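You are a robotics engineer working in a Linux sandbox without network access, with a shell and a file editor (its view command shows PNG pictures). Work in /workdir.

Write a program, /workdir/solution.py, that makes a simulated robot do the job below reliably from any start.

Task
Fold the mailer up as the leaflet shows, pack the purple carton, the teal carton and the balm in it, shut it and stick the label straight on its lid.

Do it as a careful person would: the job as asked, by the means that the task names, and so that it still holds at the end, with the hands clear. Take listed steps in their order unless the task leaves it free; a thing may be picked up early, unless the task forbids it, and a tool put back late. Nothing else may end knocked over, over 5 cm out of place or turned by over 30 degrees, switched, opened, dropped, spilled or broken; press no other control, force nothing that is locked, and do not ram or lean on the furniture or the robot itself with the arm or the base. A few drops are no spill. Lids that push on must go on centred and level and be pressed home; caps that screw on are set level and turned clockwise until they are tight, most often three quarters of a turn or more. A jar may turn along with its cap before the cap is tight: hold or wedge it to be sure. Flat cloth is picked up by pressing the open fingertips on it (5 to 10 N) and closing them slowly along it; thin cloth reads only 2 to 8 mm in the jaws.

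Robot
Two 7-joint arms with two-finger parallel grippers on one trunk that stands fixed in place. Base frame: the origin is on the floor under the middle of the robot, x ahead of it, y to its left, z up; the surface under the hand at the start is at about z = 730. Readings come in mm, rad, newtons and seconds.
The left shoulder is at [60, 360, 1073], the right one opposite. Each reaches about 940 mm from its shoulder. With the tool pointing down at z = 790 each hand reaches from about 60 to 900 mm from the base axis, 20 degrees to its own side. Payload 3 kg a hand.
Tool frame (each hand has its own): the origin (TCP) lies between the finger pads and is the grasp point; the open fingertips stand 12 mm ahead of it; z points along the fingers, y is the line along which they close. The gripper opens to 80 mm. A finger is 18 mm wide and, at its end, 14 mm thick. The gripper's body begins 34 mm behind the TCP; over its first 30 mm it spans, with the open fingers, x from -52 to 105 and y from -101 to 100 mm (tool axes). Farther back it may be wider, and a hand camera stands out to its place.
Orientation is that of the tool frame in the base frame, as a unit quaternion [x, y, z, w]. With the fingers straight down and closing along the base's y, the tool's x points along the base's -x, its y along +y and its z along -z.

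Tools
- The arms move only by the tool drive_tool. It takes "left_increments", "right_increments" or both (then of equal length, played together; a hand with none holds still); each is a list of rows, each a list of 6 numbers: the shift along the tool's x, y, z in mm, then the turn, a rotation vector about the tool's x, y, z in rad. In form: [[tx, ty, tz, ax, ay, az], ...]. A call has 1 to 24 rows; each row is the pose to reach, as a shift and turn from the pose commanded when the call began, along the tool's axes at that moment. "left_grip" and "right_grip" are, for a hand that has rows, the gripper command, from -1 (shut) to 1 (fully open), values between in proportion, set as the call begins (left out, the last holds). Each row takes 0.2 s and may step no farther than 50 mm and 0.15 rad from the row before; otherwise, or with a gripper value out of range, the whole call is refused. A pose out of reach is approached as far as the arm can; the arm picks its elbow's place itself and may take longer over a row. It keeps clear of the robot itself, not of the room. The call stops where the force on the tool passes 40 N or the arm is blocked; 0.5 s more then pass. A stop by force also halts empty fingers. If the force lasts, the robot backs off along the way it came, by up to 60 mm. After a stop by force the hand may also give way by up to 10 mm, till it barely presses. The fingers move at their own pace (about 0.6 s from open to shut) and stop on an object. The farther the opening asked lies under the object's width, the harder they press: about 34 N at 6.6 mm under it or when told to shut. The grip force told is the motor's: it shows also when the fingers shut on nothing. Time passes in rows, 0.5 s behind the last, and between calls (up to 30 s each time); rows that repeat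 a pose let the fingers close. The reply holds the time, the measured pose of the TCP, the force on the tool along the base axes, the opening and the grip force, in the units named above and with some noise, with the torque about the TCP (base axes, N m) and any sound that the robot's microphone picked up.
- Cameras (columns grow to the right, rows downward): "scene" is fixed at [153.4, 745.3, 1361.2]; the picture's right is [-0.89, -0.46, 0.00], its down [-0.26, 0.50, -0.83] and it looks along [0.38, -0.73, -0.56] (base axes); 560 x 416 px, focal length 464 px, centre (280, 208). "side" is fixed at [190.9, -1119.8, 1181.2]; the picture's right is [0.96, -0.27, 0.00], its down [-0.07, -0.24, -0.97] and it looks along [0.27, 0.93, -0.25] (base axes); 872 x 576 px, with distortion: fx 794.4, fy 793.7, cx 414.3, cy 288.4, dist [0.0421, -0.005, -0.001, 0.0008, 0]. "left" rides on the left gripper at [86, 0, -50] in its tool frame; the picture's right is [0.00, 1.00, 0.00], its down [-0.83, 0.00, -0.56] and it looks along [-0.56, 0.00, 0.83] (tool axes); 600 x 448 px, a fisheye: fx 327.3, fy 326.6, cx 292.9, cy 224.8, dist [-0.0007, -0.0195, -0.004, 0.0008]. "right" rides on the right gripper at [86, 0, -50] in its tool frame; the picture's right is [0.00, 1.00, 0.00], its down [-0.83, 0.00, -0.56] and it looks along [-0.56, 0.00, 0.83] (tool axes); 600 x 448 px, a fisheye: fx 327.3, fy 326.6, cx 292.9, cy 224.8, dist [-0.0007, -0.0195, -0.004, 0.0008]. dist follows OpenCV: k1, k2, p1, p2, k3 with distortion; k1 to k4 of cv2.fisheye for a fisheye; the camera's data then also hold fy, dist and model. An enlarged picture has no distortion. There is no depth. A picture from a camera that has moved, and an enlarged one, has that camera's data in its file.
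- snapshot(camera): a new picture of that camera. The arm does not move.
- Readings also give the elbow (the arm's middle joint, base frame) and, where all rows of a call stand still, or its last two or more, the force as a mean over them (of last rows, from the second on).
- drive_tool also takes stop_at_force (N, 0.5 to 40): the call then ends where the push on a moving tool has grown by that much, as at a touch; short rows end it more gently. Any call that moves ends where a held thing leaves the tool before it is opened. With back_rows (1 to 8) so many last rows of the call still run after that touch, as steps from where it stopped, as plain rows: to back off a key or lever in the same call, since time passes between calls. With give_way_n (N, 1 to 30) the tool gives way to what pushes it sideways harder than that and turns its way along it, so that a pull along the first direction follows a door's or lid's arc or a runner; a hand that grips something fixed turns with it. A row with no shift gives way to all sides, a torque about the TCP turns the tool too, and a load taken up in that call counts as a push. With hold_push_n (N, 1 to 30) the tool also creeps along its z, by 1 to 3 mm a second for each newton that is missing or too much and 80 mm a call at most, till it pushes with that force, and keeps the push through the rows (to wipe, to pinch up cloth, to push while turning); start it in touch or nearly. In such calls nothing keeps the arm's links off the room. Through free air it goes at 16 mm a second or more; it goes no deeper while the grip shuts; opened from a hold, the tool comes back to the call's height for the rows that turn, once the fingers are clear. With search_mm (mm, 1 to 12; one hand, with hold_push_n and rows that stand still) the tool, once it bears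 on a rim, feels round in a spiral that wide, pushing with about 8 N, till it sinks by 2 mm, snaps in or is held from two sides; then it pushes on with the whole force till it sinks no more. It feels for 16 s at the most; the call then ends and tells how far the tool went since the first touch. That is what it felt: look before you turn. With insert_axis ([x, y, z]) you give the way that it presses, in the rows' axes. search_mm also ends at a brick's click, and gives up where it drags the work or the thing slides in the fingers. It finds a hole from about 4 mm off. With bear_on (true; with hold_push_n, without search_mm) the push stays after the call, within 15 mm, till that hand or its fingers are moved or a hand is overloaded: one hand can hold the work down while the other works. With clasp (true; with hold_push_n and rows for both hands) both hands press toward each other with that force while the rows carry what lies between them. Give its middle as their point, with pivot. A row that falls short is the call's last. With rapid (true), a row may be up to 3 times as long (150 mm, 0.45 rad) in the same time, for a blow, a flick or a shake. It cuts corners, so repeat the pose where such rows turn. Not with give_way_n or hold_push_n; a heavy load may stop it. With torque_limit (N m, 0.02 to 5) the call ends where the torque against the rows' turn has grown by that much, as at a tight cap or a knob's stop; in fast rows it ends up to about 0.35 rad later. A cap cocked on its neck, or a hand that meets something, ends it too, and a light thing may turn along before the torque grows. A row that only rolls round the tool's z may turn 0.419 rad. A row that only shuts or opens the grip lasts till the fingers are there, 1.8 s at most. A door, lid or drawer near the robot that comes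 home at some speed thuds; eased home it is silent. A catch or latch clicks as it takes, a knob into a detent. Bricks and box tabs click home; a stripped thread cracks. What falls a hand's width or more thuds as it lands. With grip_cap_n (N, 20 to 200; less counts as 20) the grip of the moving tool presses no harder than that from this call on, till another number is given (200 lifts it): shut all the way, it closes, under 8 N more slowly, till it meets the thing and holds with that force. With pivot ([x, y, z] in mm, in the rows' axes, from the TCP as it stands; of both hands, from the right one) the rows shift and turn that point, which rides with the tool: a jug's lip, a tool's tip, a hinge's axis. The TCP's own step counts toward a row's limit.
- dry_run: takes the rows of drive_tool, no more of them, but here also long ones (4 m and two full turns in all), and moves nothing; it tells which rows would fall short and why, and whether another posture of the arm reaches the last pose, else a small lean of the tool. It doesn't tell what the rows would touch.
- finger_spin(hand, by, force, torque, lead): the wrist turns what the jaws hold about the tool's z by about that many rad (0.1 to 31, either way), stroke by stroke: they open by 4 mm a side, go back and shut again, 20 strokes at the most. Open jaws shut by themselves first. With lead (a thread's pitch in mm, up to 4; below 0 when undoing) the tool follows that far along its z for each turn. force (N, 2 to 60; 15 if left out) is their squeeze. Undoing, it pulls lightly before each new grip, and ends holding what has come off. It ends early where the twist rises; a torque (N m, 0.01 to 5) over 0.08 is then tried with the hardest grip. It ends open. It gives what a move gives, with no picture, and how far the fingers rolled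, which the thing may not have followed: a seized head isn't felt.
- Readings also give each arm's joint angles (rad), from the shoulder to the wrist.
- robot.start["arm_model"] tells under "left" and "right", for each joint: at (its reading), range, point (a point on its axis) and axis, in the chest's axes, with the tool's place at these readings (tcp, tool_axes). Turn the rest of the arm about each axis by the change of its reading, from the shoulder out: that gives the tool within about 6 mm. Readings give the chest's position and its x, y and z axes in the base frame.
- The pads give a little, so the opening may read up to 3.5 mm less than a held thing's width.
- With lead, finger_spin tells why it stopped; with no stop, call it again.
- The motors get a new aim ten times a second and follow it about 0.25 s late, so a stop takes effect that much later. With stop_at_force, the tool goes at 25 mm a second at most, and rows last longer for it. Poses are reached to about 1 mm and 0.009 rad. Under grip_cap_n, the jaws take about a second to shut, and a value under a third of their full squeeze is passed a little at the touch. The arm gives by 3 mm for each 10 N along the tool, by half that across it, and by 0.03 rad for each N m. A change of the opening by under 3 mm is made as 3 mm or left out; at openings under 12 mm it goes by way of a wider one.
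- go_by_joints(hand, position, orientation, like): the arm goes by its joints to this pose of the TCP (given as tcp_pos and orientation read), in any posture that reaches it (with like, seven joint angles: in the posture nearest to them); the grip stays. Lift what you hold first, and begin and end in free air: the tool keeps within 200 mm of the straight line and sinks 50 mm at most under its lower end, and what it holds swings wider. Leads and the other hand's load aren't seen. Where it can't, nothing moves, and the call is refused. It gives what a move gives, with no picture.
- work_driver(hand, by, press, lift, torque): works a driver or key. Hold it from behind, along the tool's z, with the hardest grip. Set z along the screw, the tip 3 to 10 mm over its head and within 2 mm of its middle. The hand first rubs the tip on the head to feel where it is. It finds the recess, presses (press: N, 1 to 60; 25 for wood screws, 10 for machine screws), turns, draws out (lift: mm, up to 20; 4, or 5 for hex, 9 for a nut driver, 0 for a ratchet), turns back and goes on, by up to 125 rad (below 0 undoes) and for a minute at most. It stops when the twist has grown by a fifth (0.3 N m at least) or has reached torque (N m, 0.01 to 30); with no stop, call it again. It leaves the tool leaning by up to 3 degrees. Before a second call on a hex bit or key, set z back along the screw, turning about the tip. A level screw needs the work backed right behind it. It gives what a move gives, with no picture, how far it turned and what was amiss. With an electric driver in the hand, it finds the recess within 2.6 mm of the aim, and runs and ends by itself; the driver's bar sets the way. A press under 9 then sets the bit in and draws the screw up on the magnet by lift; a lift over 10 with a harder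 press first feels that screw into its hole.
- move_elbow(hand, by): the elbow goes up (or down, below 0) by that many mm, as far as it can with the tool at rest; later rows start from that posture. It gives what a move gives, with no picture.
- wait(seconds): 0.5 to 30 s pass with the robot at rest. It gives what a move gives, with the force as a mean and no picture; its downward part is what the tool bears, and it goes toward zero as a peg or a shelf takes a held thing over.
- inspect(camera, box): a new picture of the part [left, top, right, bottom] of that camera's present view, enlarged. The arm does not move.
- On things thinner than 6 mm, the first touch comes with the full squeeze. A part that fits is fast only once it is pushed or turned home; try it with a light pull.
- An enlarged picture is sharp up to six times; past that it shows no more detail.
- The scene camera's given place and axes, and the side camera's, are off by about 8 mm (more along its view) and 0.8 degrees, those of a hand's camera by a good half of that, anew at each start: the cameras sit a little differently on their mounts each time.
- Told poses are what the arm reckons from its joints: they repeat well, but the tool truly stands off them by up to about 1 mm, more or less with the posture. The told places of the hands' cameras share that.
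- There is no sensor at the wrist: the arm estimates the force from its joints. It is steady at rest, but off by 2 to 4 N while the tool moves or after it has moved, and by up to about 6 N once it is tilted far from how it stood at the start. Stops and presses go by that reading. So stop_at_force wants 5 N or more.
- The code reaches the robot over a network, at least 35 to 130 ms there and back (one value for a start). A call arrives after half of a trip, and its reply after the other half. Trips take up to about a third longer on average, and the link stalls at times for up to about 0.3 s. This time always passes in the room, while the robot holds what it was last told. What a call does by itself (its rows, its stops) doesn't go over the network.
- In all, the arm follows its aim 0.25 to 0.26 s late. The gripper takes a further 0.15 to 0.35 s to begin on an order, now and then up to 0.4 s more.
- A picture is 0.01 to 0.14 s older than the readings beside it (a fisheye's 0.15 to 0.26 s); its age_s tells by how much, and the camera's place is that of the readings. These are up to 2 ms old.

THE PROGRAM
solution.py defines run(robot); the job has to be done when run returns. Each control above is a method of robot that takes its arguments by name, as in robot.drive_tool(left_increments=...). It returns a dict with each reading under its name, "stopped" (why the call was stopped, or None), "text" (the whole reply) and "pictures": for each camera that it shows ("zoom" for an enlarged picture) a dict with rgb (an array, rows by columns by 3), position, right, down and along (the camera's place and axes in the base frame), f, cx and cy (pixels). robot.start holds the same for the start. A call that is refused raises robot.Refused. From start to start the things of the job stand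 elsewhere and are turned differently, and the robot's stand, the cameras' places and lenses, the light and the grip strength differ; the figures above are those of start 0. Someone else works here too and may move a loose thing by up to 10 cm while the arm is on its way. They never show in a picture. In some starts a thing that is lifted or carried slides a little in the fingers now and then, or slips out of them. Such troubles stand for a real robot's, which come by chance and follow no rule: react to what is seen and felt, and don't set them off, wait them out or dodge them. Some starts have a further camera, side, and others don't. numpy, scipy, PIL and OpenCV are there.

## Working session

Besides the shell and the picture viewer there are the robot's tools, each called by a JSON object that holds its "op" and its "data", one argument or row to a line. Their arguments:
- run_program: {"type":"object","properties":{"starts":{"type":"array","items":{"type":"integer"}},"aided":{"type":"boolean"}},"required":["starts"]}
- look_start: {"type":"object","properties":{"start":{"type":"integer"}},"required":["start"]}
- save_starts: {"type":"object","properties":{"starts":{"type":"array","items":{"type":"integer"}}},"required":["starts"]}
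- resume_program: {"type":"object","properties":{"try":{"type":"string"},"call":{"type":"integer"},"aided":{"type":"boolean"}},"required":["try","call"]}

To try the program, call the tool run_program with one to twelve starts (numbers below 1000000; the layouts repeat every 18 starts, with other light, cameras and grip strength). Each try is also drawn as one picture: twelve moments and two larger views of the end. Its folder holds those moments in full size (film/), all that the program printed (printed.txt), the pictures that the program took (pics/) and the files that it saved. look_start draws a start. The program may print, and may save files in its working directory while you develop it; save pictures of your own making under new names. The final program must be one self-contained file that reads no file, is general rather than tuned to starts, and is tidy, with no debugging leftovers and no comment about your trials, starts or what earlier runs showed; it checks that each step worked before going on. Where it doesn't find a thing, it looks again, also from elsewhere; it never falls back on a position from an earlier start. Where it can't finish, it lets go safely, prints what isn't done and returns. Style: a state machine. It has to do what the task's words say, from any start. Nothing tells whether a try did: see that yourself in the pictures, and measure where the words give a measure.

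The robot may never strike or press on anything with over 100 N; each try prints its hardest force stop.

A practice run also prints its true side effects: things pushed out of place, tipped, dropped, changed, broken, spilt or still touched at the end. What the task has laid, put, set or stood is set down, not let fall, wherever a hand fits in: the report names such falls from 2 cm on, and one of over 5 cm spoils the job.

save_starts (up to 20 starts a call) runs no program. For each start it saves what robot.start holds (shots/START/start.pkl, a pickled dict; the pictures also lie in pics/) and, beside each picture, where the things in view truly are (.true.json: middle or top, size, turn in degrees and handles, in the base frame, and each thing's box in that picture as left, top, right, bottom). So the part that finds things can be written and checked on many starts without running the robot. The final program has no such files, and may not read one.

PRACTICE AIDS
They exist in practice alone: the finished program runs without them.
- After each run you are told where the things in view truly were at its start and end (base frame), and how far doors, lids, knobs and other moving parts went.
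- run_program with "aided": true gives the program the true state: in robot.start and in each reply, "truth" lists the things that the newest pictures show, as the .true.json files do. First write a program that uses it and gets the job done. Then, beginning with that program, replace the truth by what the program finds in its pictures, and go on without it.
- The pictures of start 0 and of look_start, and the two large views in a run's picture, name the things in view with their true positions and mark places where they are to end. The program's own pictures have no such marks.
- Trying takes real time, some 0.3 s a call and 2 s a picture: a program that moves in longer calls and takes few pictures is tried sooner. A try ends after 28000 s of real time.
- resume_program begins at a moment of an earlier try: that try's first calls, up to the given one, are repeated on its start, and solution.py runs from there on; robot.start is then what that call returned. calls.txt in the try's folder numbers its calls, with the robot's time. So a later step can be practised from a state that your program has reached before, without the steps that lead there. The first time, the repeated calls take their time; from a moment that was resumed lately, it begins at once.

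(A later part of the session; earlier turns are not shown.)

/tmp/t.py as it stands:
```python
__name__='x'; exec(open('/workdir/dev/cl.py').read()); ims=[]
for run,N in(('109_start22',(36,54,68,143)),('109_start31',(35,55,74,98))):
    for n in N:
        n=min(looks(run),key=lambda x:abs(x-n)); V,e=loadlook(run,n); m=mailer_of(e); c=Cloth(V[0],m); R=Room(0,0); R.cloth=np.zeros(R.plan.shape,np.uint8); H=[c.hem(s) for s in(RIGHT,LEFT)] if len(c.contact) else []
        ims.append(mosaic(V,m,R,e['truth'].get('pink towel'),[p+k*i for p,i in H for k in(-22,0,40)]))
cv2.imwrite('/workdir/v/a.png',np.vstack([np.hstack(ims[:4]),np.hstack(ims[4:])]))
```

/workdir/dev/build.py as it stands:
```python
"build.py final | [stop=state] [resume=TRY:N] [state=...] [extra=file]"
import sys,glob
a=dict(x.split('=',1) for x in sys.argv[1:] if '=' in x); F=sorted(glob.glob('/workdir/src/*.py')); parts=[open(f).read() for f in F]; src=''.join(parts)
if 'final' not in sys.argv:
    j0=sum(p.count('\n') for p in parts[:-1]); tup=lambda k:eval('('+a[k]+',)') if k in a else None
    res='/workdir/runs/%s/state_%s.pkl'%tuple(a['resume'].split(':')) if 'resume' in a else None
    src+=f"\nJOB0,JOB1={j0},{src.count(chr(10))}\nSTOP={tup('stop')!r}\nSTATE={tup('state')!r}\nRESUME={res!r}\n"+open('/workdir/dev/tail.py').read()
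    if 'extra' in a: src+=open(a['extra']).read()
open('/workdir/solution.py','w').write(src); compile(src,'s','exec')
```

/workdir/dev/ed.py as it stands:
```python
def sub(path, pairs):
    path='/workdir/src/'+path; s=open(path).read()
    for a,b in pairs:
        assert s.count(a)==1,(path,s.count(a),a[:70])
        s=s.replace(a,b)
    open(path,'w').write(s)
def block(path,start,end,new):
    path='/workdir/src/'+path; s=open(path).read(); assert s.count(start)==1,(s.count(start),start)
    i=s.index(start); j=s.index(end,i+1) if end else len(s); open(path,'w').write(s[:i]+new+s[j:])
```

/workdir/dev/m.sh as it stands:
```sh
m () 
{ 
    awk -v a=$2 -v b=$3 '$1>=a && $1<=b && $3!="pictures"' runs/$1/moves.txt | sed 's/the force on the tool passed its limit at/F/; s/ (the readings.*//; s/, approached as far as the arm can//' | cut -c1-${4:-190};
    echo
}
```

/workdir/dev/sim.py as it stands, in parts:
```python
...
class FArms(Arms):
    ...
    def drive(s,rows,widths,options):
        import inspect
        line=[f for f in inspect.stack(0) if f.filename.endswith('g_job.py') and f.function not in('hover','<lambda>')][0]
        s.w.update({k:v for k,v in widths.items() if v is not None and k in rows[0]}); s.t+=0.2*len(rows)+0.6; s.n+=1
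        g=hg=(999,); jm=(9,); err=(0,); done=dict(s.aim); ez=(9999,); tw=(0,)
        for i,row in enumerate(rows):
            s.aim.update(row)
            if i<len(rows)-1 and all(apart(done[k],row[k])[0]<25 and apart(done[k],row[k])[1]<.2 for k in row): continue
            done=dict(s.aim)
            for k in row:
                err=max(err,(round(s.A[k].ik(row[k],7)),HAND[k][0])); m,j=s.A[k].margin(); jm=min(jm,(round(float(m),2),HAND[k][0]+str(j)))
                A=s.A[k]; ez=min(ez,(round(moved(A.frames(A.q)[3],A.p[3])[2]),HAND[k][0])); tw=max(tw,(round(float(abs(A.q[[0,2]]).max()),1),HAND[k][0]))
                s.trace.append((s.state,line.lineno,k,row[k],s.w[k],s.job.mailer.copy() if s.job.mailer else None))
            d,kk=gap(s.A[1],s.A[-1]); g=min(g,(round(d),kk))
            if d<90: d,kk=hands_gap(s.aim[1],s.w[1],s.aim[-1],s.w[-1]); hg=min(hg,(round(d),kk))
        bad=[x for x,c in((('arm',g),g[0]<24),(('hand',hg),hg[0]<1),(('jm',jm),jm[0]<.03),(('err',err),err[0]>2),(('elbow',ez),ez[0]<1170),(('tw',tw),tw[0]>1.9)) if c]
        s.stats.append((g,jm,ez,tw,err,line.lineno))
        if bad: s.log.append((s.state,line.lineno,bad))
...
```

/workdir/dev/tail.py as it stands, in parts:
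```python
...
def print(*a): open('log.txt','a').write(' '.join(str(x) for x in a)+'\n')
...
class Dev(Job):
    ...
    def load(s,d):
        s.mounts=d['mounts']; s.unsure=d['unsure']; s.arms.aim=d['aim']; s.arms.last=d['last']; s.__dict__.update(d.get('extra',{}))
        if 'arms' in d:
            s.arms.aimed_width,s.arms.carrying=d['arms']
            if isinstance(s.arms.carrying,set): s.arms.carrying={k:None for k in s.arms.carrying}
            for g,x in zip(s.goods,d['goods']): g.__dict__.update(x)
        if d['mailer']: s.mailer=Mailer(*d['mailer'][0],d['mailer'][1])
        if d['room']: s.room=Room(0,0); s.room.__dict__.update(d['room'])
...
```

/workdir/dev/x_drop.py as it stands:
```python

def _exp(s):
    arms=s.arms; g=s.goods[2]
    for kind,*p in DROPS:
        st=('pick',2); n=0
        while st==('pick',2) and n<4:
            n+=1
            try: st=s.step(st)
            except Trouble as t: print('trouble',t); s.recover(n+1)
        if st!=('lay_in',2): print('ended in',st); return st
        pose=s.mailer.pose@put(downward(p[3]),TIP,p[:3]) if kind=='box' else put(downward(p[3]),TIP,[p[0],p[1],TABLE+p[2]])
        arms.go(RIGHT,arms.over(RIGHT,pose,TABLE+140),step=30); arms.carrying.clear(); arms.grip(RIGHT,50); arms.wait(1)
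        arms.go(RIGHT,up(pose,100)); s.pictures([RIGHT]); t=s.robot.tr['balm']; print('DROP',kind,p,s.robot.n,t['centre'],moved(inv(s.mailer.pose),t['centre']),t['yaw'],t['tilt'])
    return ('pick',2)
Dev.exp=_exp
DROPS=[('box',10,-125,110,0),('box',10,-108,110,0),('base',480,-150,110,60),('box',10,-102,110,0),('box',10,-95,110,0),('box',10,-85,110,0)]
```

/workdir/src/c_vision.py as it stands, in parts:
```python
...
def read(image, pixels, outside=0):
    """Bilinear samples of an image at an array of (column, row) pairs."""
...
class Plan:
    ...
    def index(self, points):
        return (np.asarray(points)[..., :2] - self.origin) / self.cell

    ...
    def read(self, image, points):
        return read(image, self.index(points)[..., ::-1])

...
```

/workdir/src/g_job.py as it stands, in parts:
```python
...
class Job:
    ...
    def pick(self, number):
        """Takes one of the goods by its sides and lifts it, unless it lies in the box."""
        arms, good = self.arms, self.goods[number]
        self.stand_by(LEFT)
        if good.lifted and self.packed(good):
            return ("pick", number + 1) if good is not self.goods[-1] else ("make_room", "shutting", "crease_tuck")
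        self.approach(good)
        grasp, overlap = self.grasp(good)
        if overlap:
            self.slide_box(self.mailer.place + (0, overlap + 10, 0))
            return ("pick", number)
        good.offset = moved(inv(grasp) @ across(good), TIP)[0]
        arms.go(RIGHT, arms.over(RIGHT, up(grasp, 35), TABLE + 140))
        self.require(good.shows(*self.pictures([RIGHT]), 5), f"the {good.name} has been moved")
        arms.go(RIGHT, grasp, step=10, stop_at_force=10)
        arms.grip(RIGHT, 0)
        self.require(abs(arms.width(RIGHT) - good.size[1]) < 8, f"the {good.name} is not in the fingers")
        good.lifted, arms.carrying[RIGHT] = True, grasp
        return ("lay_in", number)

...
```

```bash
cd /workdir; cut -c1-220 runs/129_start265/log.txt
```

```text
[538 816s/0] exp
[538 816s/0] pick 2
   packed balm False (array([3.4, -164.4, 11.0]), 178.0, 0)
   special grasp [-0.0 28.0 0.0] [-18.0 0.0 0.0] overlap 40
   see 566 [458.4 199.8 0.1] s0.93 d0.4 err[-0.6 2.8 0.1]
[566 852s/40] pick 2
   packed balm False (array([4.3, -214.8, 11.0]), 178.0, 0)
   special grasp [-0.0 28.0 0.0] [-18.0 0.0 0.0] overlap 0
DROP box [10, -125, 110, 0] 591 [465.0, 74.0, 741.0] [6.4 -125.8 11.0] -177.0 0
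[591 887s/75] pick 2
   packed balm False (array([6.4, -125.8, 11.0]), -177.0, 0)
   special grasp [-0.0 0.0 0.0] [0.0 0.0 0.0] overlap 77
   see 619 [457.3 285.9 -0.2] s0.94 d0.4 err[0.3 2.9 -0.2]
[619 923s/117] pick 2
   packed balm False (array([8.5, -211.9, 11.0]), -177.0, 0)
DROP box [10, -108, 110, 0] 644 [465.0, 74.0, 741.0] [8.5 -211.9 11.0] -177.0 0
[644 956s/152] pick 2
   packed balm False (array([8.5, -211.9, 11.0]), -177.0, 0)
   special grasp [0.0 0.0 0.0] [0.0 0.0 0.0] overlap 72
   see 671 [456.3 367.3 -0.2] s0.85 d0.4 err[-0.7 84.3 -0.2]
[671 989s/196] pick 2
   ! 673 packed 606 right hand out of reach, approached as far as the arm can: row 11 (row 11: the arm is stretched; short by 5.0 mm and 0.035 rad)
   shot 675
trouble a pose is out of reach
   see 681 [456.4 367.3 -0.2] s0.84 d0.4 err[-0.6 84.3 -0.2]
[681 1000s/208] pick 2
   ! 683 packed 606 right hand out of reach, approached as far as the arm can: row 11 (row 11: the arm is stretched; short by 5.0 mm and 0.035 rad)
   shot 685
trouble a pose is out of reach
   see 690 [456.4 367.6 -0.3] s0.86 d0.4 err[-0.6 84.6 -0.3]
[690 1010s/219] pick 2
   ! 692 packed 606 right hand out of reach, approached as far as the arm can: row 11 (row 11: the arm is stretched; short by 5.0 mm and 0.035 rad)
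   shot 694
trouble a pose is out of reach
   see 700 [456.4 367.5 -0.4] s0.86 d0.4 err[-0.6 84.5 -0.4]
ended in ('pick', 2)
[700 1022s/232] pick 2
   ! 702 packed 606 right hand out of reach, approached as far as the arm can: row 11 (row 11: the arm is stretched; short by 6.0 mm and 0.035 rad)
   shot 704
pick: a pose is out of reach
   see 710 [456.2 367.3 -0.4] s0.85 d0.4 err[-0.8 84.3 -0.4]
[710 1033s/245] pick 2
   ! 712 packed 606 right hand out of reach, approached as far as the arm can: row 11 (row 11: the arm is stretched; short by 5.0 mm and 0.035 rad)
   shot 714
pick: a pose is out of reach
   see 720 [456.3 367.1 -0.2] s0.86 d0.4 err[-0.7 84.1 -0.2]
[720 1044s/258] pick 2
   ! 722 packed 606 right hand out of reach, approached as far as the arm can: row 11 (row 11: the arm is stretched; short by 4.0 mm and 0.017 rad)
   shot 724
pick: a pose is out of reach
   see 729 [456.2 367.2 -0.2] s0.87 d0.4 err[-0.8 84.2 -0.2]
[729 1053s/269] pick 2
   ! 731 packed 606 right hand out of reach, approached as far as the arm can: row 10 (row 10: the arm is stretched; short by 19.0 mm and 0.122 rad)
   shot 733
pick: a pose is out of reach
   see 739 [456.3 367.6 -0.3] s0.87 d0.4 err[-0.7 84.6 -0.3]
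[739 1065s/281] pick 2
   ! 741 packed 606 right hand out of reach, approached as far as the arm can: row 11 (row 11: the arm is stretched; short by 6.0 mm and 0.035 rad)
   shot 743
pick: a pose is out of reach
   see 748 [456.4 367.4 -0.3] s0.86 d0.4 err[-0.6 84.4 -0.3]
[748 1075s/292] pick 2
   ! 750 packed 606 right hand out of reach, approached as far as the arm can: row 11 (row 11: the arm is stretched; short by 5.0 mm and 0.035 rad)
   shot 752
pick: a pose is out of reach
Not done: pick, and the steps after it.
   towel [] [[547.0, 559.0, 758.0]]
END [754 1080s/299]
```

View /workdir/runs/129_start265/film.png

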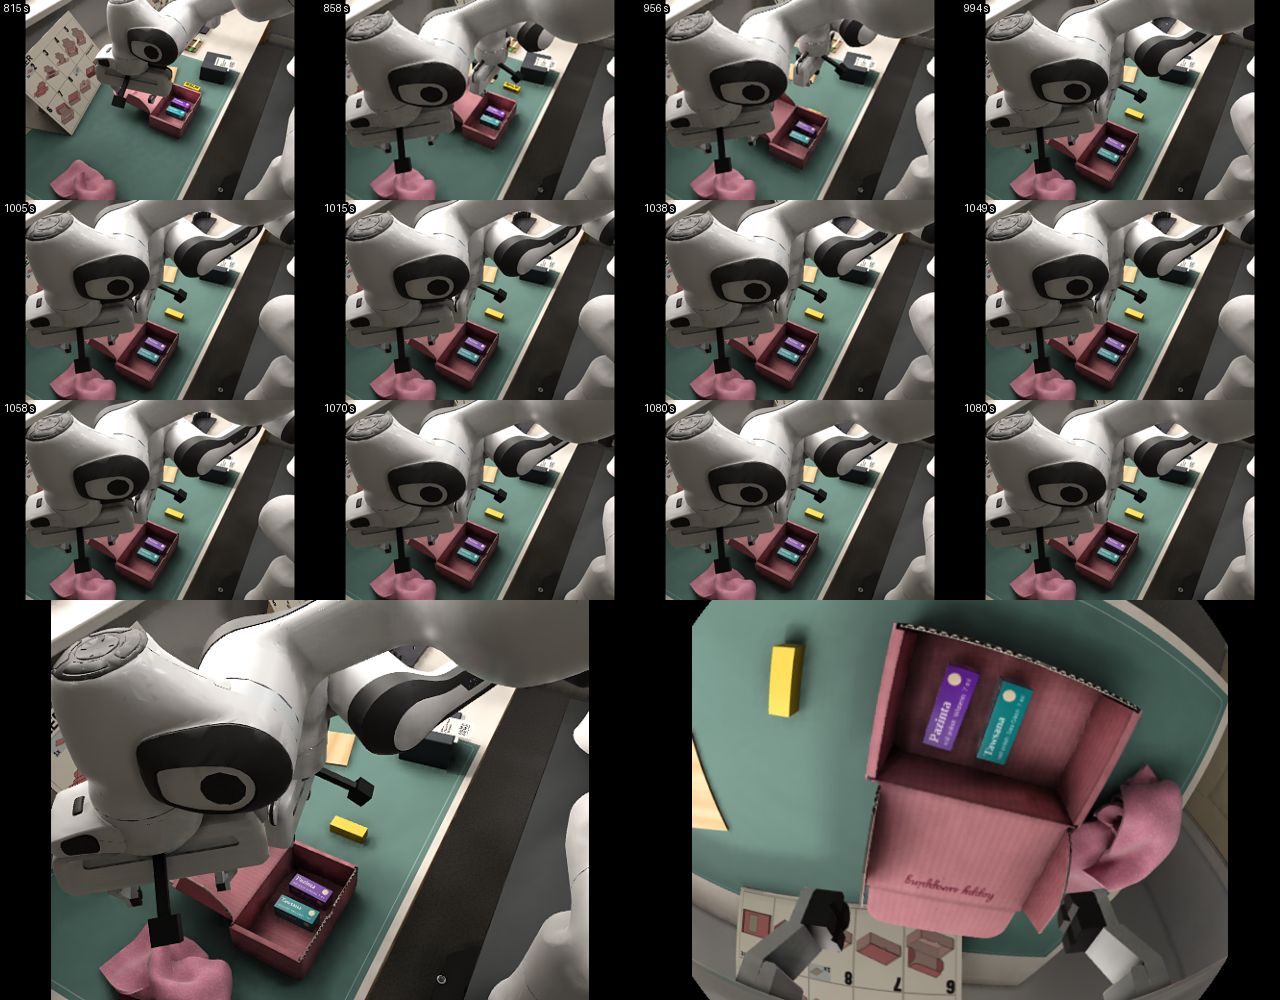

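```bash
cd /workdir && . dev/m.sh; m 129_start265 617 660 200; python - <<'E'
import pickle,glob
for n in (619,622,637,644,647,671):
    for k in range(n-2,n+1):
        try: d=pickle.load(open(f'runs/129_start265/look_{k}.pkl','rb')); print(k,list(d['truth'])[:8])
        except FileNotFoundError: pass
E
```

```text
620 925 stand_by 125  L[21 274 308] F[1 0 -1] w80.0
621 928 packed 606  R[10 0 195] F[1 0 0] w80.0
624 932 packed 606  R[10 -40 195] F[0 0 -1] w80.0
627 936 approach 595  R[33 -210 279] F[1 1 -1] w80.0
630 941 approach 597  R[12 -211 112] F[2 0 1] w42.4
633 942 dry every row is in reach
634 944 pick 630  R[12 -211 46] F[0 0 0] w42.4
637 947 pick 632  R[11 -210 12] F[0 -1 0] w42.4
638 949 pick 633  R[11 -210 11] F[0 0 0] w24.8
639 951  0  R[10 -108 110] F[1 0 -1] w24.8
640 952  0  R[10 -108 111] F[1 0 -1] w49.6
641 954  0 
642 955  0  R[10 -109 210] F[0 1 -1] w49.6
645 958 packed 606  R[9 -1 195] F[0 -1 -1] w79.6
648 962 packed 606  R[11 -40 195] F[0 -1 -1] w79.6
651 966 approach 595  R[34 -210 278] F[0 1 -1] w79.6
654 971 approach 597  R[8 -129 111] F[1 0 0] w42.4
657 972 dry every row is in reach
658 976 slide_box 366  L[39 302 260] F[0 0 -1] w80.0 R[-63 -32 109] F[1 0 0] w42.4

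619 ['mailer', 'purple carton', 'mailer inside', 'teal carton', 'balm', 'label', 'mailer left wall top', 'mailer right wall top']
636 ['mailer', 'purple carton', 'mailer inside', 'teal carton', 'balm', 'label', 'mailer right wall top', 'mailer lid']
644 []
647 []
671 []
```

```bash
cd /workdir && python - <<'E'
exec(open('/workdir/dev/ed.py').read())
sub('g_job.py',[('''            return ("pick", number + 1) if good is not self.goods[-1] else ("make_room", "shutting", "crease_tuck")
''','''            then = ("crease_tuck",) if good is self.goods[-1] else ("pick", number + 1)
            return ("make_room", "shutting", *then)
''')])
s=open('dev/x_drop.py').read()
s=s[:s.index('DROPS=[')]+"DROPS=[('base',480,-130,70,70),('box',10,-84,110,0)]\n"
open('dev/x_drop.py','w').write(s)
E
python dev/build.py resume=127_start265:538 stop="'take_label'" state="'exp'" extra=dev/x_drop.py && echo ok
```

```text
ok
```

{"op": "resume_program", "data": {
  "try": "127_start265",
  "call": 538,
  "aided": true
}}

```text
start 265: the program ran to its end; ended at 1151 s after 234 calls; force stops 13, the hardest at 67 N; side effects: swap balm broken; swap balm was dropped, not set down; balm was let fall 7 cm into its place; picture: runs/130_start265/film.png
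truly, at the start (base frame, mm): mailer middle [452.0, 232.0, 732.0], turned -106.0 degrees; purple carton middle [698.0, -30.0, 749.0], turned -73.0 degrees; mailer inside top [455.0, 231.0, 733.0], turned -106.0 degrees; teal carton middle [643.0, -45.0, 749.0], turned -75.0 degrees; balm middle [589.0, -60.0, 747.0], turned -78.0 degrees; label middle [372.0, -163.0, 805.0], turned -83.0 degrees; mailer left back ear middle [574.0, 324.0, 732.0], turned to -0.0 degrees (shut 90.0, open 0.0); mailer left outer wall middle [488.0, 357.0, 732.0], turned to 1.0 degrees (shut 90.0, open 0.0); mailer left wall top middle [498.0, 390.0, 733.0], turned to 1.3 degrees (shut 90.0, open 0.0); mailer left lid wing middle [660.0, 286.0, 732.0], turned to -0.0 degrees (shut 90.0, open 0.0); mailer left inner wall middle [507.0, 423.0, 735.0], turned to 1.3 degrees (shut 90.0, open 0.0); mailer back wall middle [541.0, 206.0, 732.0], turned to -0.1 degrees (shut 90.0, open 0.0); pink towel middle [559.0, 535.0, 753.0], its own corners [[614.0, 623.0, 733.0], [502.0, 549.0, 732.0], [439.0, 488.0, 733.0], [725.0, 544.0, 733.0]], 30% lying open; mailer lid middle [629.0, 181.0, 732.0], turned to 0.1 degrees (shut 90.0, open 0.0); mailer left front ear middle [398.0, 375.0, 732.0], turned to -0.0 degrees (shut 90.0, open 0.0); swatch stick middle [608.0, -318.0, 748.0], turned 90.0 degrees
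truly, at the end (base frame, mm): mailer middle [385.0, 159.0, 731.0], turned -71.0 degrees; teal carton middle [394.0, 163.0, 746.0], turned -165.0 degrees; label middle [372.0, -163.0, 805.0], turned -83.0 degrees; mailer right wall top middle [416.0, 69.0, 795.0], turned to 80.7 degrees (shut 90.0, open 0.0); mailer right lid wing middle [408.0, 82.0, 781.0], turned to 108.2 degrees (shut 90.0, open 0.0); mailer left wall top middle [354.0, 249.0, 795.0], turned to 81.6 degrees (shut 90.0, open 0.0); mailer right outer wall middle [417.0, 65.0, 763.0], turned to 89.6 degrees (shut 90.0, open 0.0); label feeder middle [410.0, -158.0, 767.0], turned -83.0 degrees; mailer left lid wing middle [354.0, 240.0, 780.0], turned to 89.9 degrees (shut 90.0, open 0.0); mailer lid middle [386.0, 159.0, 803.0], turned to 80.5 degrees (shut 90.0, open 0.0); mailer left outer wall middle [353.0, 252.0, 763.0], turned to 89.6 degrees (shut 90.0, open 0.0); mailer tuck flap middle [330.0, 139.0, 784.0], turned to 97.6 degrees (shut 90.0, open 0.0); mailer back wall middle [443.0, 179.0, 763.0], turned to 91.0 degrees (shut 90.0, open 0.0); mailer front wall middle [327.0, 138.0, 763.0], turned to 89.4 degrees (shut 90.0, open 0.0); pink towel middle [547.0, 559.0, 758.0], its own corners [[613.0, 623.0, 733.0], [502.0, 548.0, 733.0], [598.0, 528.0, 769.0], [686.0, 596.0, 734.0]], 22% lying open; goods board middle [643.0, -45.0, 733.0], turned -75.0 degrees
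truly, parts that move: mailer left back ear turns from 90 (shut) to 0 (open) degrees: -0 at the start, -0 to 89.6 on the way, 89.6 at the end; mailer left outer wall turns from 90 (shut) to 0 (open) degrees: 1 at the start, 1 to 89.6 on the way, 89.6 at the end; mailer left wall top turns from 90 (shut) to 0 (open) degrees: 1.3 at the start, 1.3 to 81.6 on the way, 81.6 at the end; mailer left lid wing turns from 90 (shut) to 0 (open) degrees: -0 at the start, -0 to 89.9 on the way, 89.9 at the end; mailer left inner wall turns from 90 (shut) to 0 (open) degrees: 1.3 at the start, 1.3 to 97.7 on the way, 97.6 at the end; mailer back wall turns from 90 (shut) to 0 (open) degrees: -0.1 at the start, -0.1 to 91.2 on the way, 91 at the end; mailer lid turns from 90 (shut) to 0 (open) degrees: 0.1 at the start, -87.2 to 80.9 on the way, 80.5 at the end; mailer left front ear turns from 90 (shut) to 0 (open) degrees: -0 at the start, -0 to 89.5 on the way, 89.5 at the end
```

```bash
cd /workdir; cut -c1-220 runs/130_start265/log.txt
```

```text
[538 816s/1] exp
[538 816s/1] pick 2
   packed balm False (array([3.4, -164.4, 11.0]), 178.0, 0)
   special grasp [0.0 28.0 -0.0] [-18.0 0.0 0.0] overlap 40
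   see 566 [458.4 198.9 -0.3] s0.94 d0.4 err[-0.6 1.9 -0.3]
[566 852s/41] pick 2
   packed balm False (array([5.7, -213.9, 11.0]), 178.0, 0)
   special grasp [0.0 28.0 -0.0] [-18.0 -0.0 0.0] overlap 0
   ! 586  0 stopped in row 16 (right hand): the force on the tool passed its limit at 67 N (the readings are from after the stop); the commanded pose is now the measured on
DROP base [480, -130, 70, 70] 592 [463.0, -15.0, 741.0] [5.7 -213.9 11.0] 178.0 0
[592 891s/79] pick 2
   packed balm False (array([5.7, -213.9, 11.0]), 178.0, 0)
   special grasp [180.0 28.0 14.0] [18.0 0.0 0.0] overlap 0
DROP box [10, -84, 110, 0] 617 [468.0, 119.0, 746.0] [10.0 -79.9 16.0] 1.0 90
[617 930s/119] pick 2
   packed balm True (array([10.0, -79.9, 16.0]), 1.0, 90)
[620 933s/122] make_room shutting crease_tuck
   see 633 [458.8 149.9 -0.3] s0.94 d0.4 err[-0.2 2.9 -0.3]
[633 949s/145] crease_tuck
   see 637 [459.0 149.7 -0.3] s0.92 d0.4 err[-0.0 2.7 -0.3]
   see 660 [459.0 153.7 -0.3] s0.92 d0.4 err[0.0 1.7 -0.3] L=-70 T=76
[660 993s/242] shut_lid
   ! 683 shut_lid 744 stopped in row 11 (left hand): the force on the tool passed its limit at 43 N (the readings are from after the stop); the commanded pose is now the measured one
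   ! 684 shut_lid 744 stopped in row 7 (left hand): the force on the tool passed its limit at 43 N (the readings are from after the stop); the commanded pose is now the measured one
   shot 686
shut_lid: the arm was stopped: stopped in row 7 (left hand): the force on the tool passed its limit at 43 N (the readings are from after the stop); the commanded pose is now the measured one
   see 693 [455.7 155.2 -0.4] s0.93 d0.4 err[-0.3 2.2 -0.4] L=74/73 T=100/101
[693 1048s/350] shut_lid
[693 1048s/350] press_lid take_label
   ! 698 press_lid 759 heard: crack stopped in row 21 (left hand): the force on the tool passed its limit at 43 N (the readings are from after the stop); the commanded pose is now the measured one
   ! 699 press_lid 759 stopped in row 9 (left hand): the force on the tool passed its limit at 44 N (the readings are from after the stop); the commanded pose is now the measured one
   shot 701
press_lid: the arm was stopped: stopped in row 9 (left hand): the force on the tool passed its limit at 44 N (the readings are from after the stop); the commanded pose is now the measured one
   see 707 [442.0 158.1 2.8] s0.92 d0.4 err[1.0 2.1 -0.2] F=81/89
[707 1067s/375] press_lid take_label
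   ! 712 press_lid 759 stopped in row 21 (left hand): the force on the tool passed its limit at 50 N (the readings are from after the stop); the commanded pose is now the measured one
   ! 713 press_lid 759 stopped in row 8 (left hand): the force on the tool passed its limit at 45 N (the readings are from after the stop); the commanded pose is now the measured one
   shot 715
press_lid: the arm was stopped: stopped in row 8 (left hand): the force on the tool passed its limit at 45 N (the readings are from after the stop); the commanded pose is now the measured one
   see 723 [426.0 159.2 5.6] s0.92 d0.4 err[-0.0 3.2 -0.4]
[723 1088s/404] press_lid take_label
   ! 728 press_lid 759 stopped in row 20 (left hand): the force on the tool passed its limit at 51 N (the readings are from after the stop); the commanded pose is now the measured one
   ! 729 press_lid 759 stopped in row 7 (left hand): the force on the tool passed its limit at 47 N (the readings are from after the stop); the commanded pose is now the measured one
   shot 731
press_lid: the arm was stopped: stopped in row 7 (left hand): the force on the tool passed its limit at 47 N (the readings are from after the stop); the commanded pose is now the measured one
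   see 739 [411.3 160.4 9.6] s0.92 d0.4 err[0.3 2.4 -0.4]
[739 1108s/430] press_lid take_label
   ! 744 press_lid 759 stopped in row 19 (left hand): the force on the tool passed its limit at 49 N (the readings are from after the stop); the commanded pose is now the measured one
   ! 745 press_lid 759 stopped in row 7 (left hand): the force on the tool passed its limit at 51 N (the readings are from after the stop); the commanded pose is now the measured one
   shot 747
press_lid: the arm was stopped: stopped in row 7 (left hand): the force on the tool passed its limit at 51 N (the readings are from after the stop); the commanded pose is now the measured one
   see 755 [399.3 160.6 14.0] s0.93 d0.4 err[0.3 2.6 -0.0] rw=95/103
[755 1131s/459] press_lid take_label
   ! 760 press_lid 759 stopped in row 20 (left hand): the force on the tool passed its limit at 50 N (the readings are from after the stop); the commanded pose is now the measured one
   ! 761 press_lid 759 stopped in row 7 (left hand): the force on the tool passed its limit at 52 N (the readings are from after the stop); the commanded pose is now the measured one
   shot 763
press_lid: the arm was stopped: stopped in row 7 (left hand): the force on the tool passed its limit at 52 N (the readings are from after the stop); the commanded pose is now the measured one
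   see 770 [384.9 160.4 18.7] s0.93 d0.5 err[-0.1 1.4 -0.3] rw=95/108
[770 1151s/485] press_lid take_label
   towel [] [[547.0, 559.0, 758.0]]
END [772 1151s/487]
```

View /workdir/runs/130_start265/film.png

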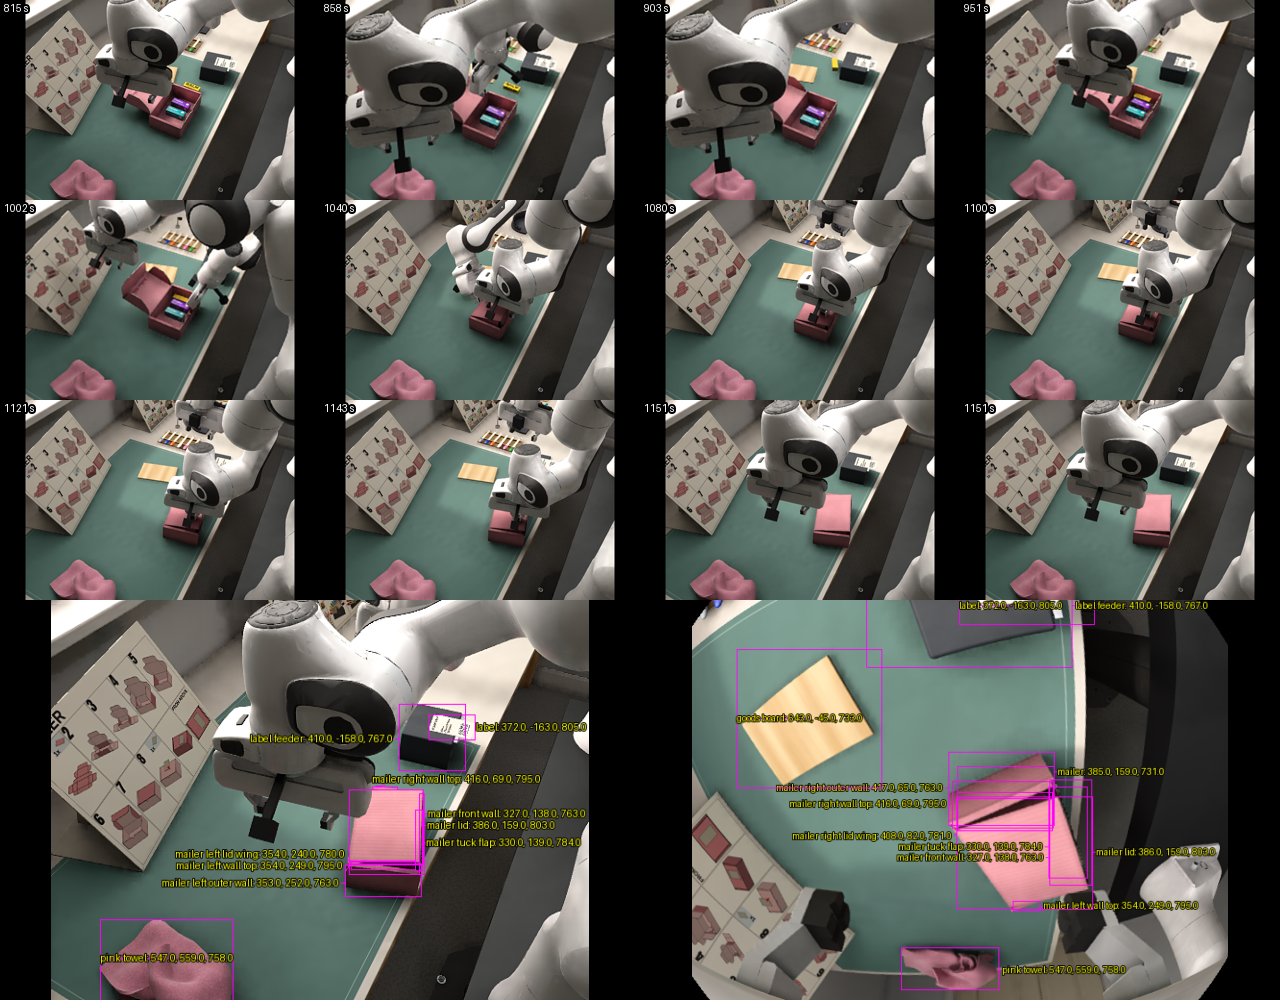

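```bash
cd /workdir && cat src/a_geometry.py src/b_card.py; cat dev/t.py; sed -n 1,30p dev/gtest.py
```

```text
"""Folds a cardboard mailer, packs three goods in it, shuts it and labels its lid.

Lengths are in mm and angles in degrees. The mailer's frame lies on the table under the middle
of its base: u points from the front wall to the lid, v to the left and z up.
"""
import math
import re
from collections import Counter
from itertools import product

import cv2
import numpy as np
from scipy.spatial.transform import Rotation

# ---------------------------------------------------------------------------------- geometry

TABLE = 730.0
LEFT, RIGHT = 1, -1
HAND = {LEFT: "left", RIGHT: "right"}
TIP = np.array([0.0, 0.0, 12.0])  # middle of the fingertips in the tool frame
FINGER = 13.2  # thickness of a fingertip
inv = np.linalg.inv


def sin(a):
    return math.sin(math.radians(a))


def cos(a):
    return math.cos(math.radians(a))


def wrap(a):
    return (a + 180) % 360 - 180


def heading(a):
    return np.array([cos(a), sin(a)])


def bearing(way):
    return math.degrees(math.atan2(way[1], way[0]))


def unit(vector):
    return vector / np.linalg.norm(vector)


def spin(axis, a):
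    """Rotation matrix of a degrees about a unit axis."""
    return cv2.Rodrigues(math.radians(a) * np.array(axis, float))[0]


def frame(place=(0, 0, 0), turn=None):
    pose = np.eye(4)
    pose[:3, 3] = place
    if turn is not None:
        pose[:3, :3] = turn
    return pose


def on_table(x, y, yaw, z=TABLE):
    return frame([x, y, z], spin((0, 0, 1), yaw))


def put(turn, point, place):
    """The pose with this orientation that has its own `point` at `place`."""
    return frame(np.asarray(place, float) - turn @ np.asarray(point, float), turn)


def about(axis, point, a):
    return put(spin(axis, a), point, point)


def up(pose, z):
    return frame([0, 0, z]) @ pose


def drawn_back(pose, distance):
    return pose @ frame([0, 0, -distance])


def downward(yaw, lean_u=0.0, lean_v=0.0):
    """Fingers down; at yaw 0 they close along v. The wrist leans toward +u and +v."""
    return spin((0, 1, 0), lean_u) @ spin((1, 0, 0), -lean_v) @ spin((0, 0, 1), yaw) @ np.diag([-1.0, 1, -1])


def twist(pose):
    """The yaw of a hand, within the range that the wrists can turn through."""
    return (math.degrees(math.atan2(-pose[0, 1], pose[1, 1])) + 135) % 360 - 135


def moved(pose, points):
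    return np.asarray(points, float) @ pose[:3, :3].T + pose[:3, 3]


def rotvec(turn):
    return Rotation.from_matrix(turn).as_rotvec()


def apart(a, b):
    """Distance and angle (rad) between two poses."""
    return np.linalg.norm(a[:3, 3] - b[:3, 3]), np.linalg.norm(rotvec(a[:3, :3].T @ b[:3, :3]))


def between(a, b, t):
    turn = cv2.Rodrigues(rotvec(a[:3, :3].T @ b[:3, :3]) * t)[0]
    return frame(a[:3, 3] + (b[:3, 3] - a[:3, 3]) * t, a[:3, :3] @ turn)


def rectangle(u0, u1, v0, v1):
    return [(u0, v0), (u1, v0), (u1, v1), (u0, v1)]


def along_outline(polygon, step):
    """Points along a polygon's sides, and the outward normal at each."""
    polygon = np.array(polygon, float)
    if cv2.contourArea(polygon.astype(np.float32), oriented=True) < 0:
        polygon = polygon[::-1]
    points, normals = [], []
    for a, b in zip(polygon, np.roll(polygon, -1, 0)):
        length = np.linalg.norm(b - a)
        n = max(1, round(length / step))
        points += [a + (b - a) * (i + 0.5) / n for i in range(n)]
        normals += [np.array([b[1] - a[1], a[0] - b[0]]) / length] * n
    return np.array(points), np.array(normals)


def inside_outline(polygon, step, margin=0.0):
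    """A grid of points that lie at least `margin` inside a polygon."""
    polygon = np.array(polygon, np.float32)
    low, high = polygon.min(0), polygon.max(0)
    axes = [np.linspace(a, b, 2 * max(1, round((b - a) / step)) + 1)[1::2] for a, b in zip(low, high)]
    return np.array([(u, v) for u in axes[0] for v in axes[1]
                     if cv2.pointPolygonTest(polygon, (float(u), float(v)), True) >= margin]).reshape(-1, 2)


def at_height(points, z):
    return np.column_stack([points, np.full(len(points), float(z))])


# ------------------------------------------------------------------------- the mailer's model

CARD = 3.0  # thickness of the board
HALF_DEPTH, HALF_WIDTH = 61.5, 98.4  # the base's hinges
EAR_HINGE, WING_HINGE, LID_HINGE, TUCK_HINGE = 95.0, 87.0, 124.0, 244.0
FRONT, BACK = -1, 1
WALL = {FRONT: "front", BACK: "back"}


class Panel:
    """A stiff piece of the blank, drawn flat, with the crease that joins it to its parent."""

    def __init__(self, parent, hinge, axis, outline):
        self.parent, self.outline = parent, outline
        self.hinge, self.axis = np.array([*hinge, CARD / 2]), np.array([*axis, 0.0])
        self.rim, self.outward = along_outline(outline, 7)
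        self.face = inside_outline(outline, 16, 3)


def cut_panels():
    notch = [(-124, 11), (-116.5, 7.5), (-113.5, 0), (-116.5, -7.5), (-124, -11)]
    tuck_side = [(244, 82.5), (278, 82), (287, 80), (294, 74.5), (298.5, 67.5), (300.5, 59)]
    ear = [(64, 95), (122, 95), (119.5, 126.5), (106.5, 151.3), (67.5, 151.3), (64, 148)]
    wing = [(126, 87), (131, 101), (142, 115), (158, 129), (177.5, 140), (219, 140), (236.5, 87)]
    inner = [(59, 168), (56.5, 227.5), (42.5, 227.5), (41.5, 230), (22.5, 230), (21.5, 227.5)]
    panels = {
        "base": Panel(None, (0, 0), (0, 0), rectangle(-HALF_DEPTH, HALF_DEPTH, -HALF_WIDTH, HALF_WIDTH)),
        "front": Panel("base", (-HALF_DEPTH, 0), (0, 1), rectangle(-124, -HALF_DEPTH, -95, 95) + notch),
        "back": Panel("base", (HALF_DEPTH, 0), (0, -1), rectangle(HALF_DEPTH, LID_HINGE, -95, 95)),
        "lid": Panel("back", (LID_HINGE, 0), (0, -1), rectangle(LID_HINGE, TUCK_HINGE, -87, 87)),
        "tuck": Panel("lid", (TUCK_HINGE, 0), (0, -1), tuck_side + [(u, -v) for u, v in tuck_side[::-1]]),
    }
    for s in (LEFT, RIGHT):
        def flap(parent, hinge, outline):
            return Panel(parent, (0, s * hinge), (s, 0), [(u, s * v) for u, v in outline])

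        for end in (FRONT, BACK):
            panels["ear", s, end] = flap(WALL[end], EAR_HINGE, [(end * u, v) for u, v in ear])
        panels["wing", s] = flap("lid", WING_HINGE, wing)
        panels["outer", s] = flap("base", HALF_WIDTH, rectangle(-63, 63, HALF_WIDTH, 161))
        panels["top", s] = flap(("outer", s), 161, rectangle(-60, 60, 161, 168))
        panels["inner", s] = flap(("top", s), 168, inner + [(-u, v) for u, v in inner[::-1]])
    return panels


PANELS = cut_panels()


def lineage(name):
    """A panel and those it hangs on, without the base."""
    return [] if name == "base" else [name] + lineage(PANELS[name].parent)


class Mailer:
    """Where the mailer lies and how far each crease is folded."""

    def __init__(self, x, y, yaw, angles=None):
        self.place = np.array([x, y, yaw], float)
        self.angles = {name: 0.0 for name in PANELS if name != "base"} | (angles or {})

    def copy(self, place=None, angles=None):
        return Mailer(*(self.place if place is None else place), self.angles | (angles or {}))

    @property
    def pose(self):
        return on_table(*self.place)

    def frames(self):
        frames = {"base": self.pose}
        for name, panel in PANELS.items():
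            if panel.parent:
                frames[name] = frames[panel.parent] @ about(panel.axis, panel.hinge, self.angles[name])
        return frames

import glob,pickle,sys,time
sys.path.insert(0,'/workdir/dev')
for _f in sorted(glob.glob('/workdir/src/*.py')): exec(compile(open(_f).read(),_f,'exec'))
from mont import mont
np.set_printoptions(suppress=True,linewidth=200,precision=1)
def survey(s,which=range(8)):
    D=pickle.load(open(f'/workdir/data/s{s}.pkl','rb')); mounts={1:np.zeros(6),-1:np.zeros(6)}
    V=[]; gains={}
    for i in which:
        d=D[i]; side=1 if d['hand']=='left' else -1; o=D[i^1]
        V.append(View(d['pic'],side,{side:(d['pose'],80),-side:(o['pose'],80)},mounts,gains))
    tr={}
    for d in D: tr.update(d['truth'])
    return V,tr
def draw(view,mailer=None,k=1):
    im=np.clip(view.rgb[:,:,::-1],0,255).astype(np.uint8).copy()
    im[view.clear<.5]//=2
    im[(view.clear<.5),0]+=40
    im=cv2.resize(im,None,fx=k,fy=k,interpolation=cv2.INTER_CUBIC)
    if mailer:
        names,points,normals,offset,found=rim_matches(view,mailer,2)
        for p,f in zip(view.project(points),found):
            cv2.circle(im,tuple(int(x) for x in (p+.5)*k),1,(0,255,0) if f else (255,0,0),-1)
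    return im
import json,os
from PIL import Image
def rdir(run): return f'/workdir/keep/{run}' if os.path.isdir(f'/workdir/keep/{run}') else f'/workdir/runs/{run}'
def picfiles(run):
    return sorted(glob.glob(f'{rdir(run)}/pics/*.png'),key=lambda f:int(os.path.basename(f).split('_')[0]))
def looks(run): return sorted(int(f.split('_')[-1][:-4]) for f in glob.glob(f'{rdir(run)}/look_*.pkl'))
def picmap(run):
    calls=[int(l.split()[0]) for l in open(f'{rdir(run)}/calls.txt') if 'snapshot' in l or 'inspect' in l]
    F=[f for f in picfiles(run) if not os.path.basename(f).startswith('000')]
    off=int(os.environ.get('OFF',0)); return dict(zip([c-off for c in calls[::-1]],F[::-1]))
GAINS={}
def loadlook(run,n,mounts=None):
    if run not in GAINS: GAINS[run]={}; loadlook(run,looks(run)[0])
    d=pickle.load(open(f'{rdir(run)}/look_{n}.pkl','rb')); V=[]; P=picmap(run)
    for i,s in enumerate(d['sides']):
        f=P[n-len(d['sides'])+1+i]; j=json.load(open(f[:-3]+'json')); j['rgb']=np.array(Image.open(f).convert('RGB'))
        V.append(View(j,s,d['hands'],mounts or d['mounts'],GAINS[run])); V[-1].file=f
    return V,d
def mailer_of(d): return Mailer(*d['mailer'][0],d['mailer'][1])

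def startviews(s):
    D=pickle.load(open(f'/workdir/shots/{s}/start.pkl','rb')); mounts={1:np.zeros(6),-1:np.zeros(6)}; gains={}
    hands={k:(frame(D[h+'_tcp_pos'],Rotation.from_quat(D[h+'_orientation']).as_matrix()),80) for k,h in HAND.items()}; tr={}
    for f in glob.glob(f'/workdir/shots/{s}/pics/*.true.json'):
        j=json.load(open(f)); tr.update({t['name']:t for t in (j if isinstance(j,list) else j['things'])})
    return [View(D['pictures'][h],k,hands,mounts,gains) for k,h in HAND.items()],tr,gains

def topdown(view,pose,u0,u1,v0,v1,k=2,z=3,outline=True):
    "picture of the plane z in a frame: right = -v, up = +u"
    U,Vv=np.meshgrid(np.arange(u1,u0,-1/k),np.arange(v1,v0,-1/k),indexing='ij')
    px=view.project(moved(pose,np.dstack([U,Vv,np.full(U.shape,z)])))
    im=np.clip(read(view.rgb,px)*(0.4+0.6*read(view.clear,px))[...,None],0,255).astype(np.uint8)[:,:,::-1].copy()
    if outline:
        for p in PANELS.values():
            cv2.polylines(im,[np.array([((v1-v)*k,(u1-u)*k) for u,v in p.outline]).astype(np.int32)],True,(255,255,0),1)
    return im
exec(open('/workdir/dev/t.py').read())
PL=pickle.load(open('/workdir/data/places.pkl','rb'))
tr=pickle.load(open('runs/127_start265/look_551.pkl','rb'))['truth']
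P=np.vstack([box_edges(b,22) for b in hand_boxes(42)+CAMERA_AND_WRIST])
for n in range(18):
    place,room,tr=PL[n]; R=Room(0,0); R.__dict__.update(room); box=on_table(*R.best_place('shutting'))
    F=inv(on_table(*R.label)); o=f'{n} box {box[:2,3]} feeder uv {moved(inv(box),moved(inv(F),[38,0,0]))[:2].round()}'
    for g in make_goods():
        t=tr[g.name]; g.place=np.array([*t['centre'][:2],t['yaw']]); g.top=736+g.size[2]; G=Job.grasp(g); B=box@put(downward(0),TIP,[10,-165,110]); C=box@put(downward(0),TIP,[5,-112,110])
        o+=' '
        for Q in [between(G,B,k/10) for k in range(11)]+[between(B,C,k/2) for k in(1,2)]:
            Q=up(Q,TABLE+g.size[2]-11+12-Q[2,3]); x,y,z=moved(F@Q,P).T
            o+='#' if ((x>-45)&(x<88)&(abs(y)<58)&(z<77)).any() else '.'
    print(o)
```

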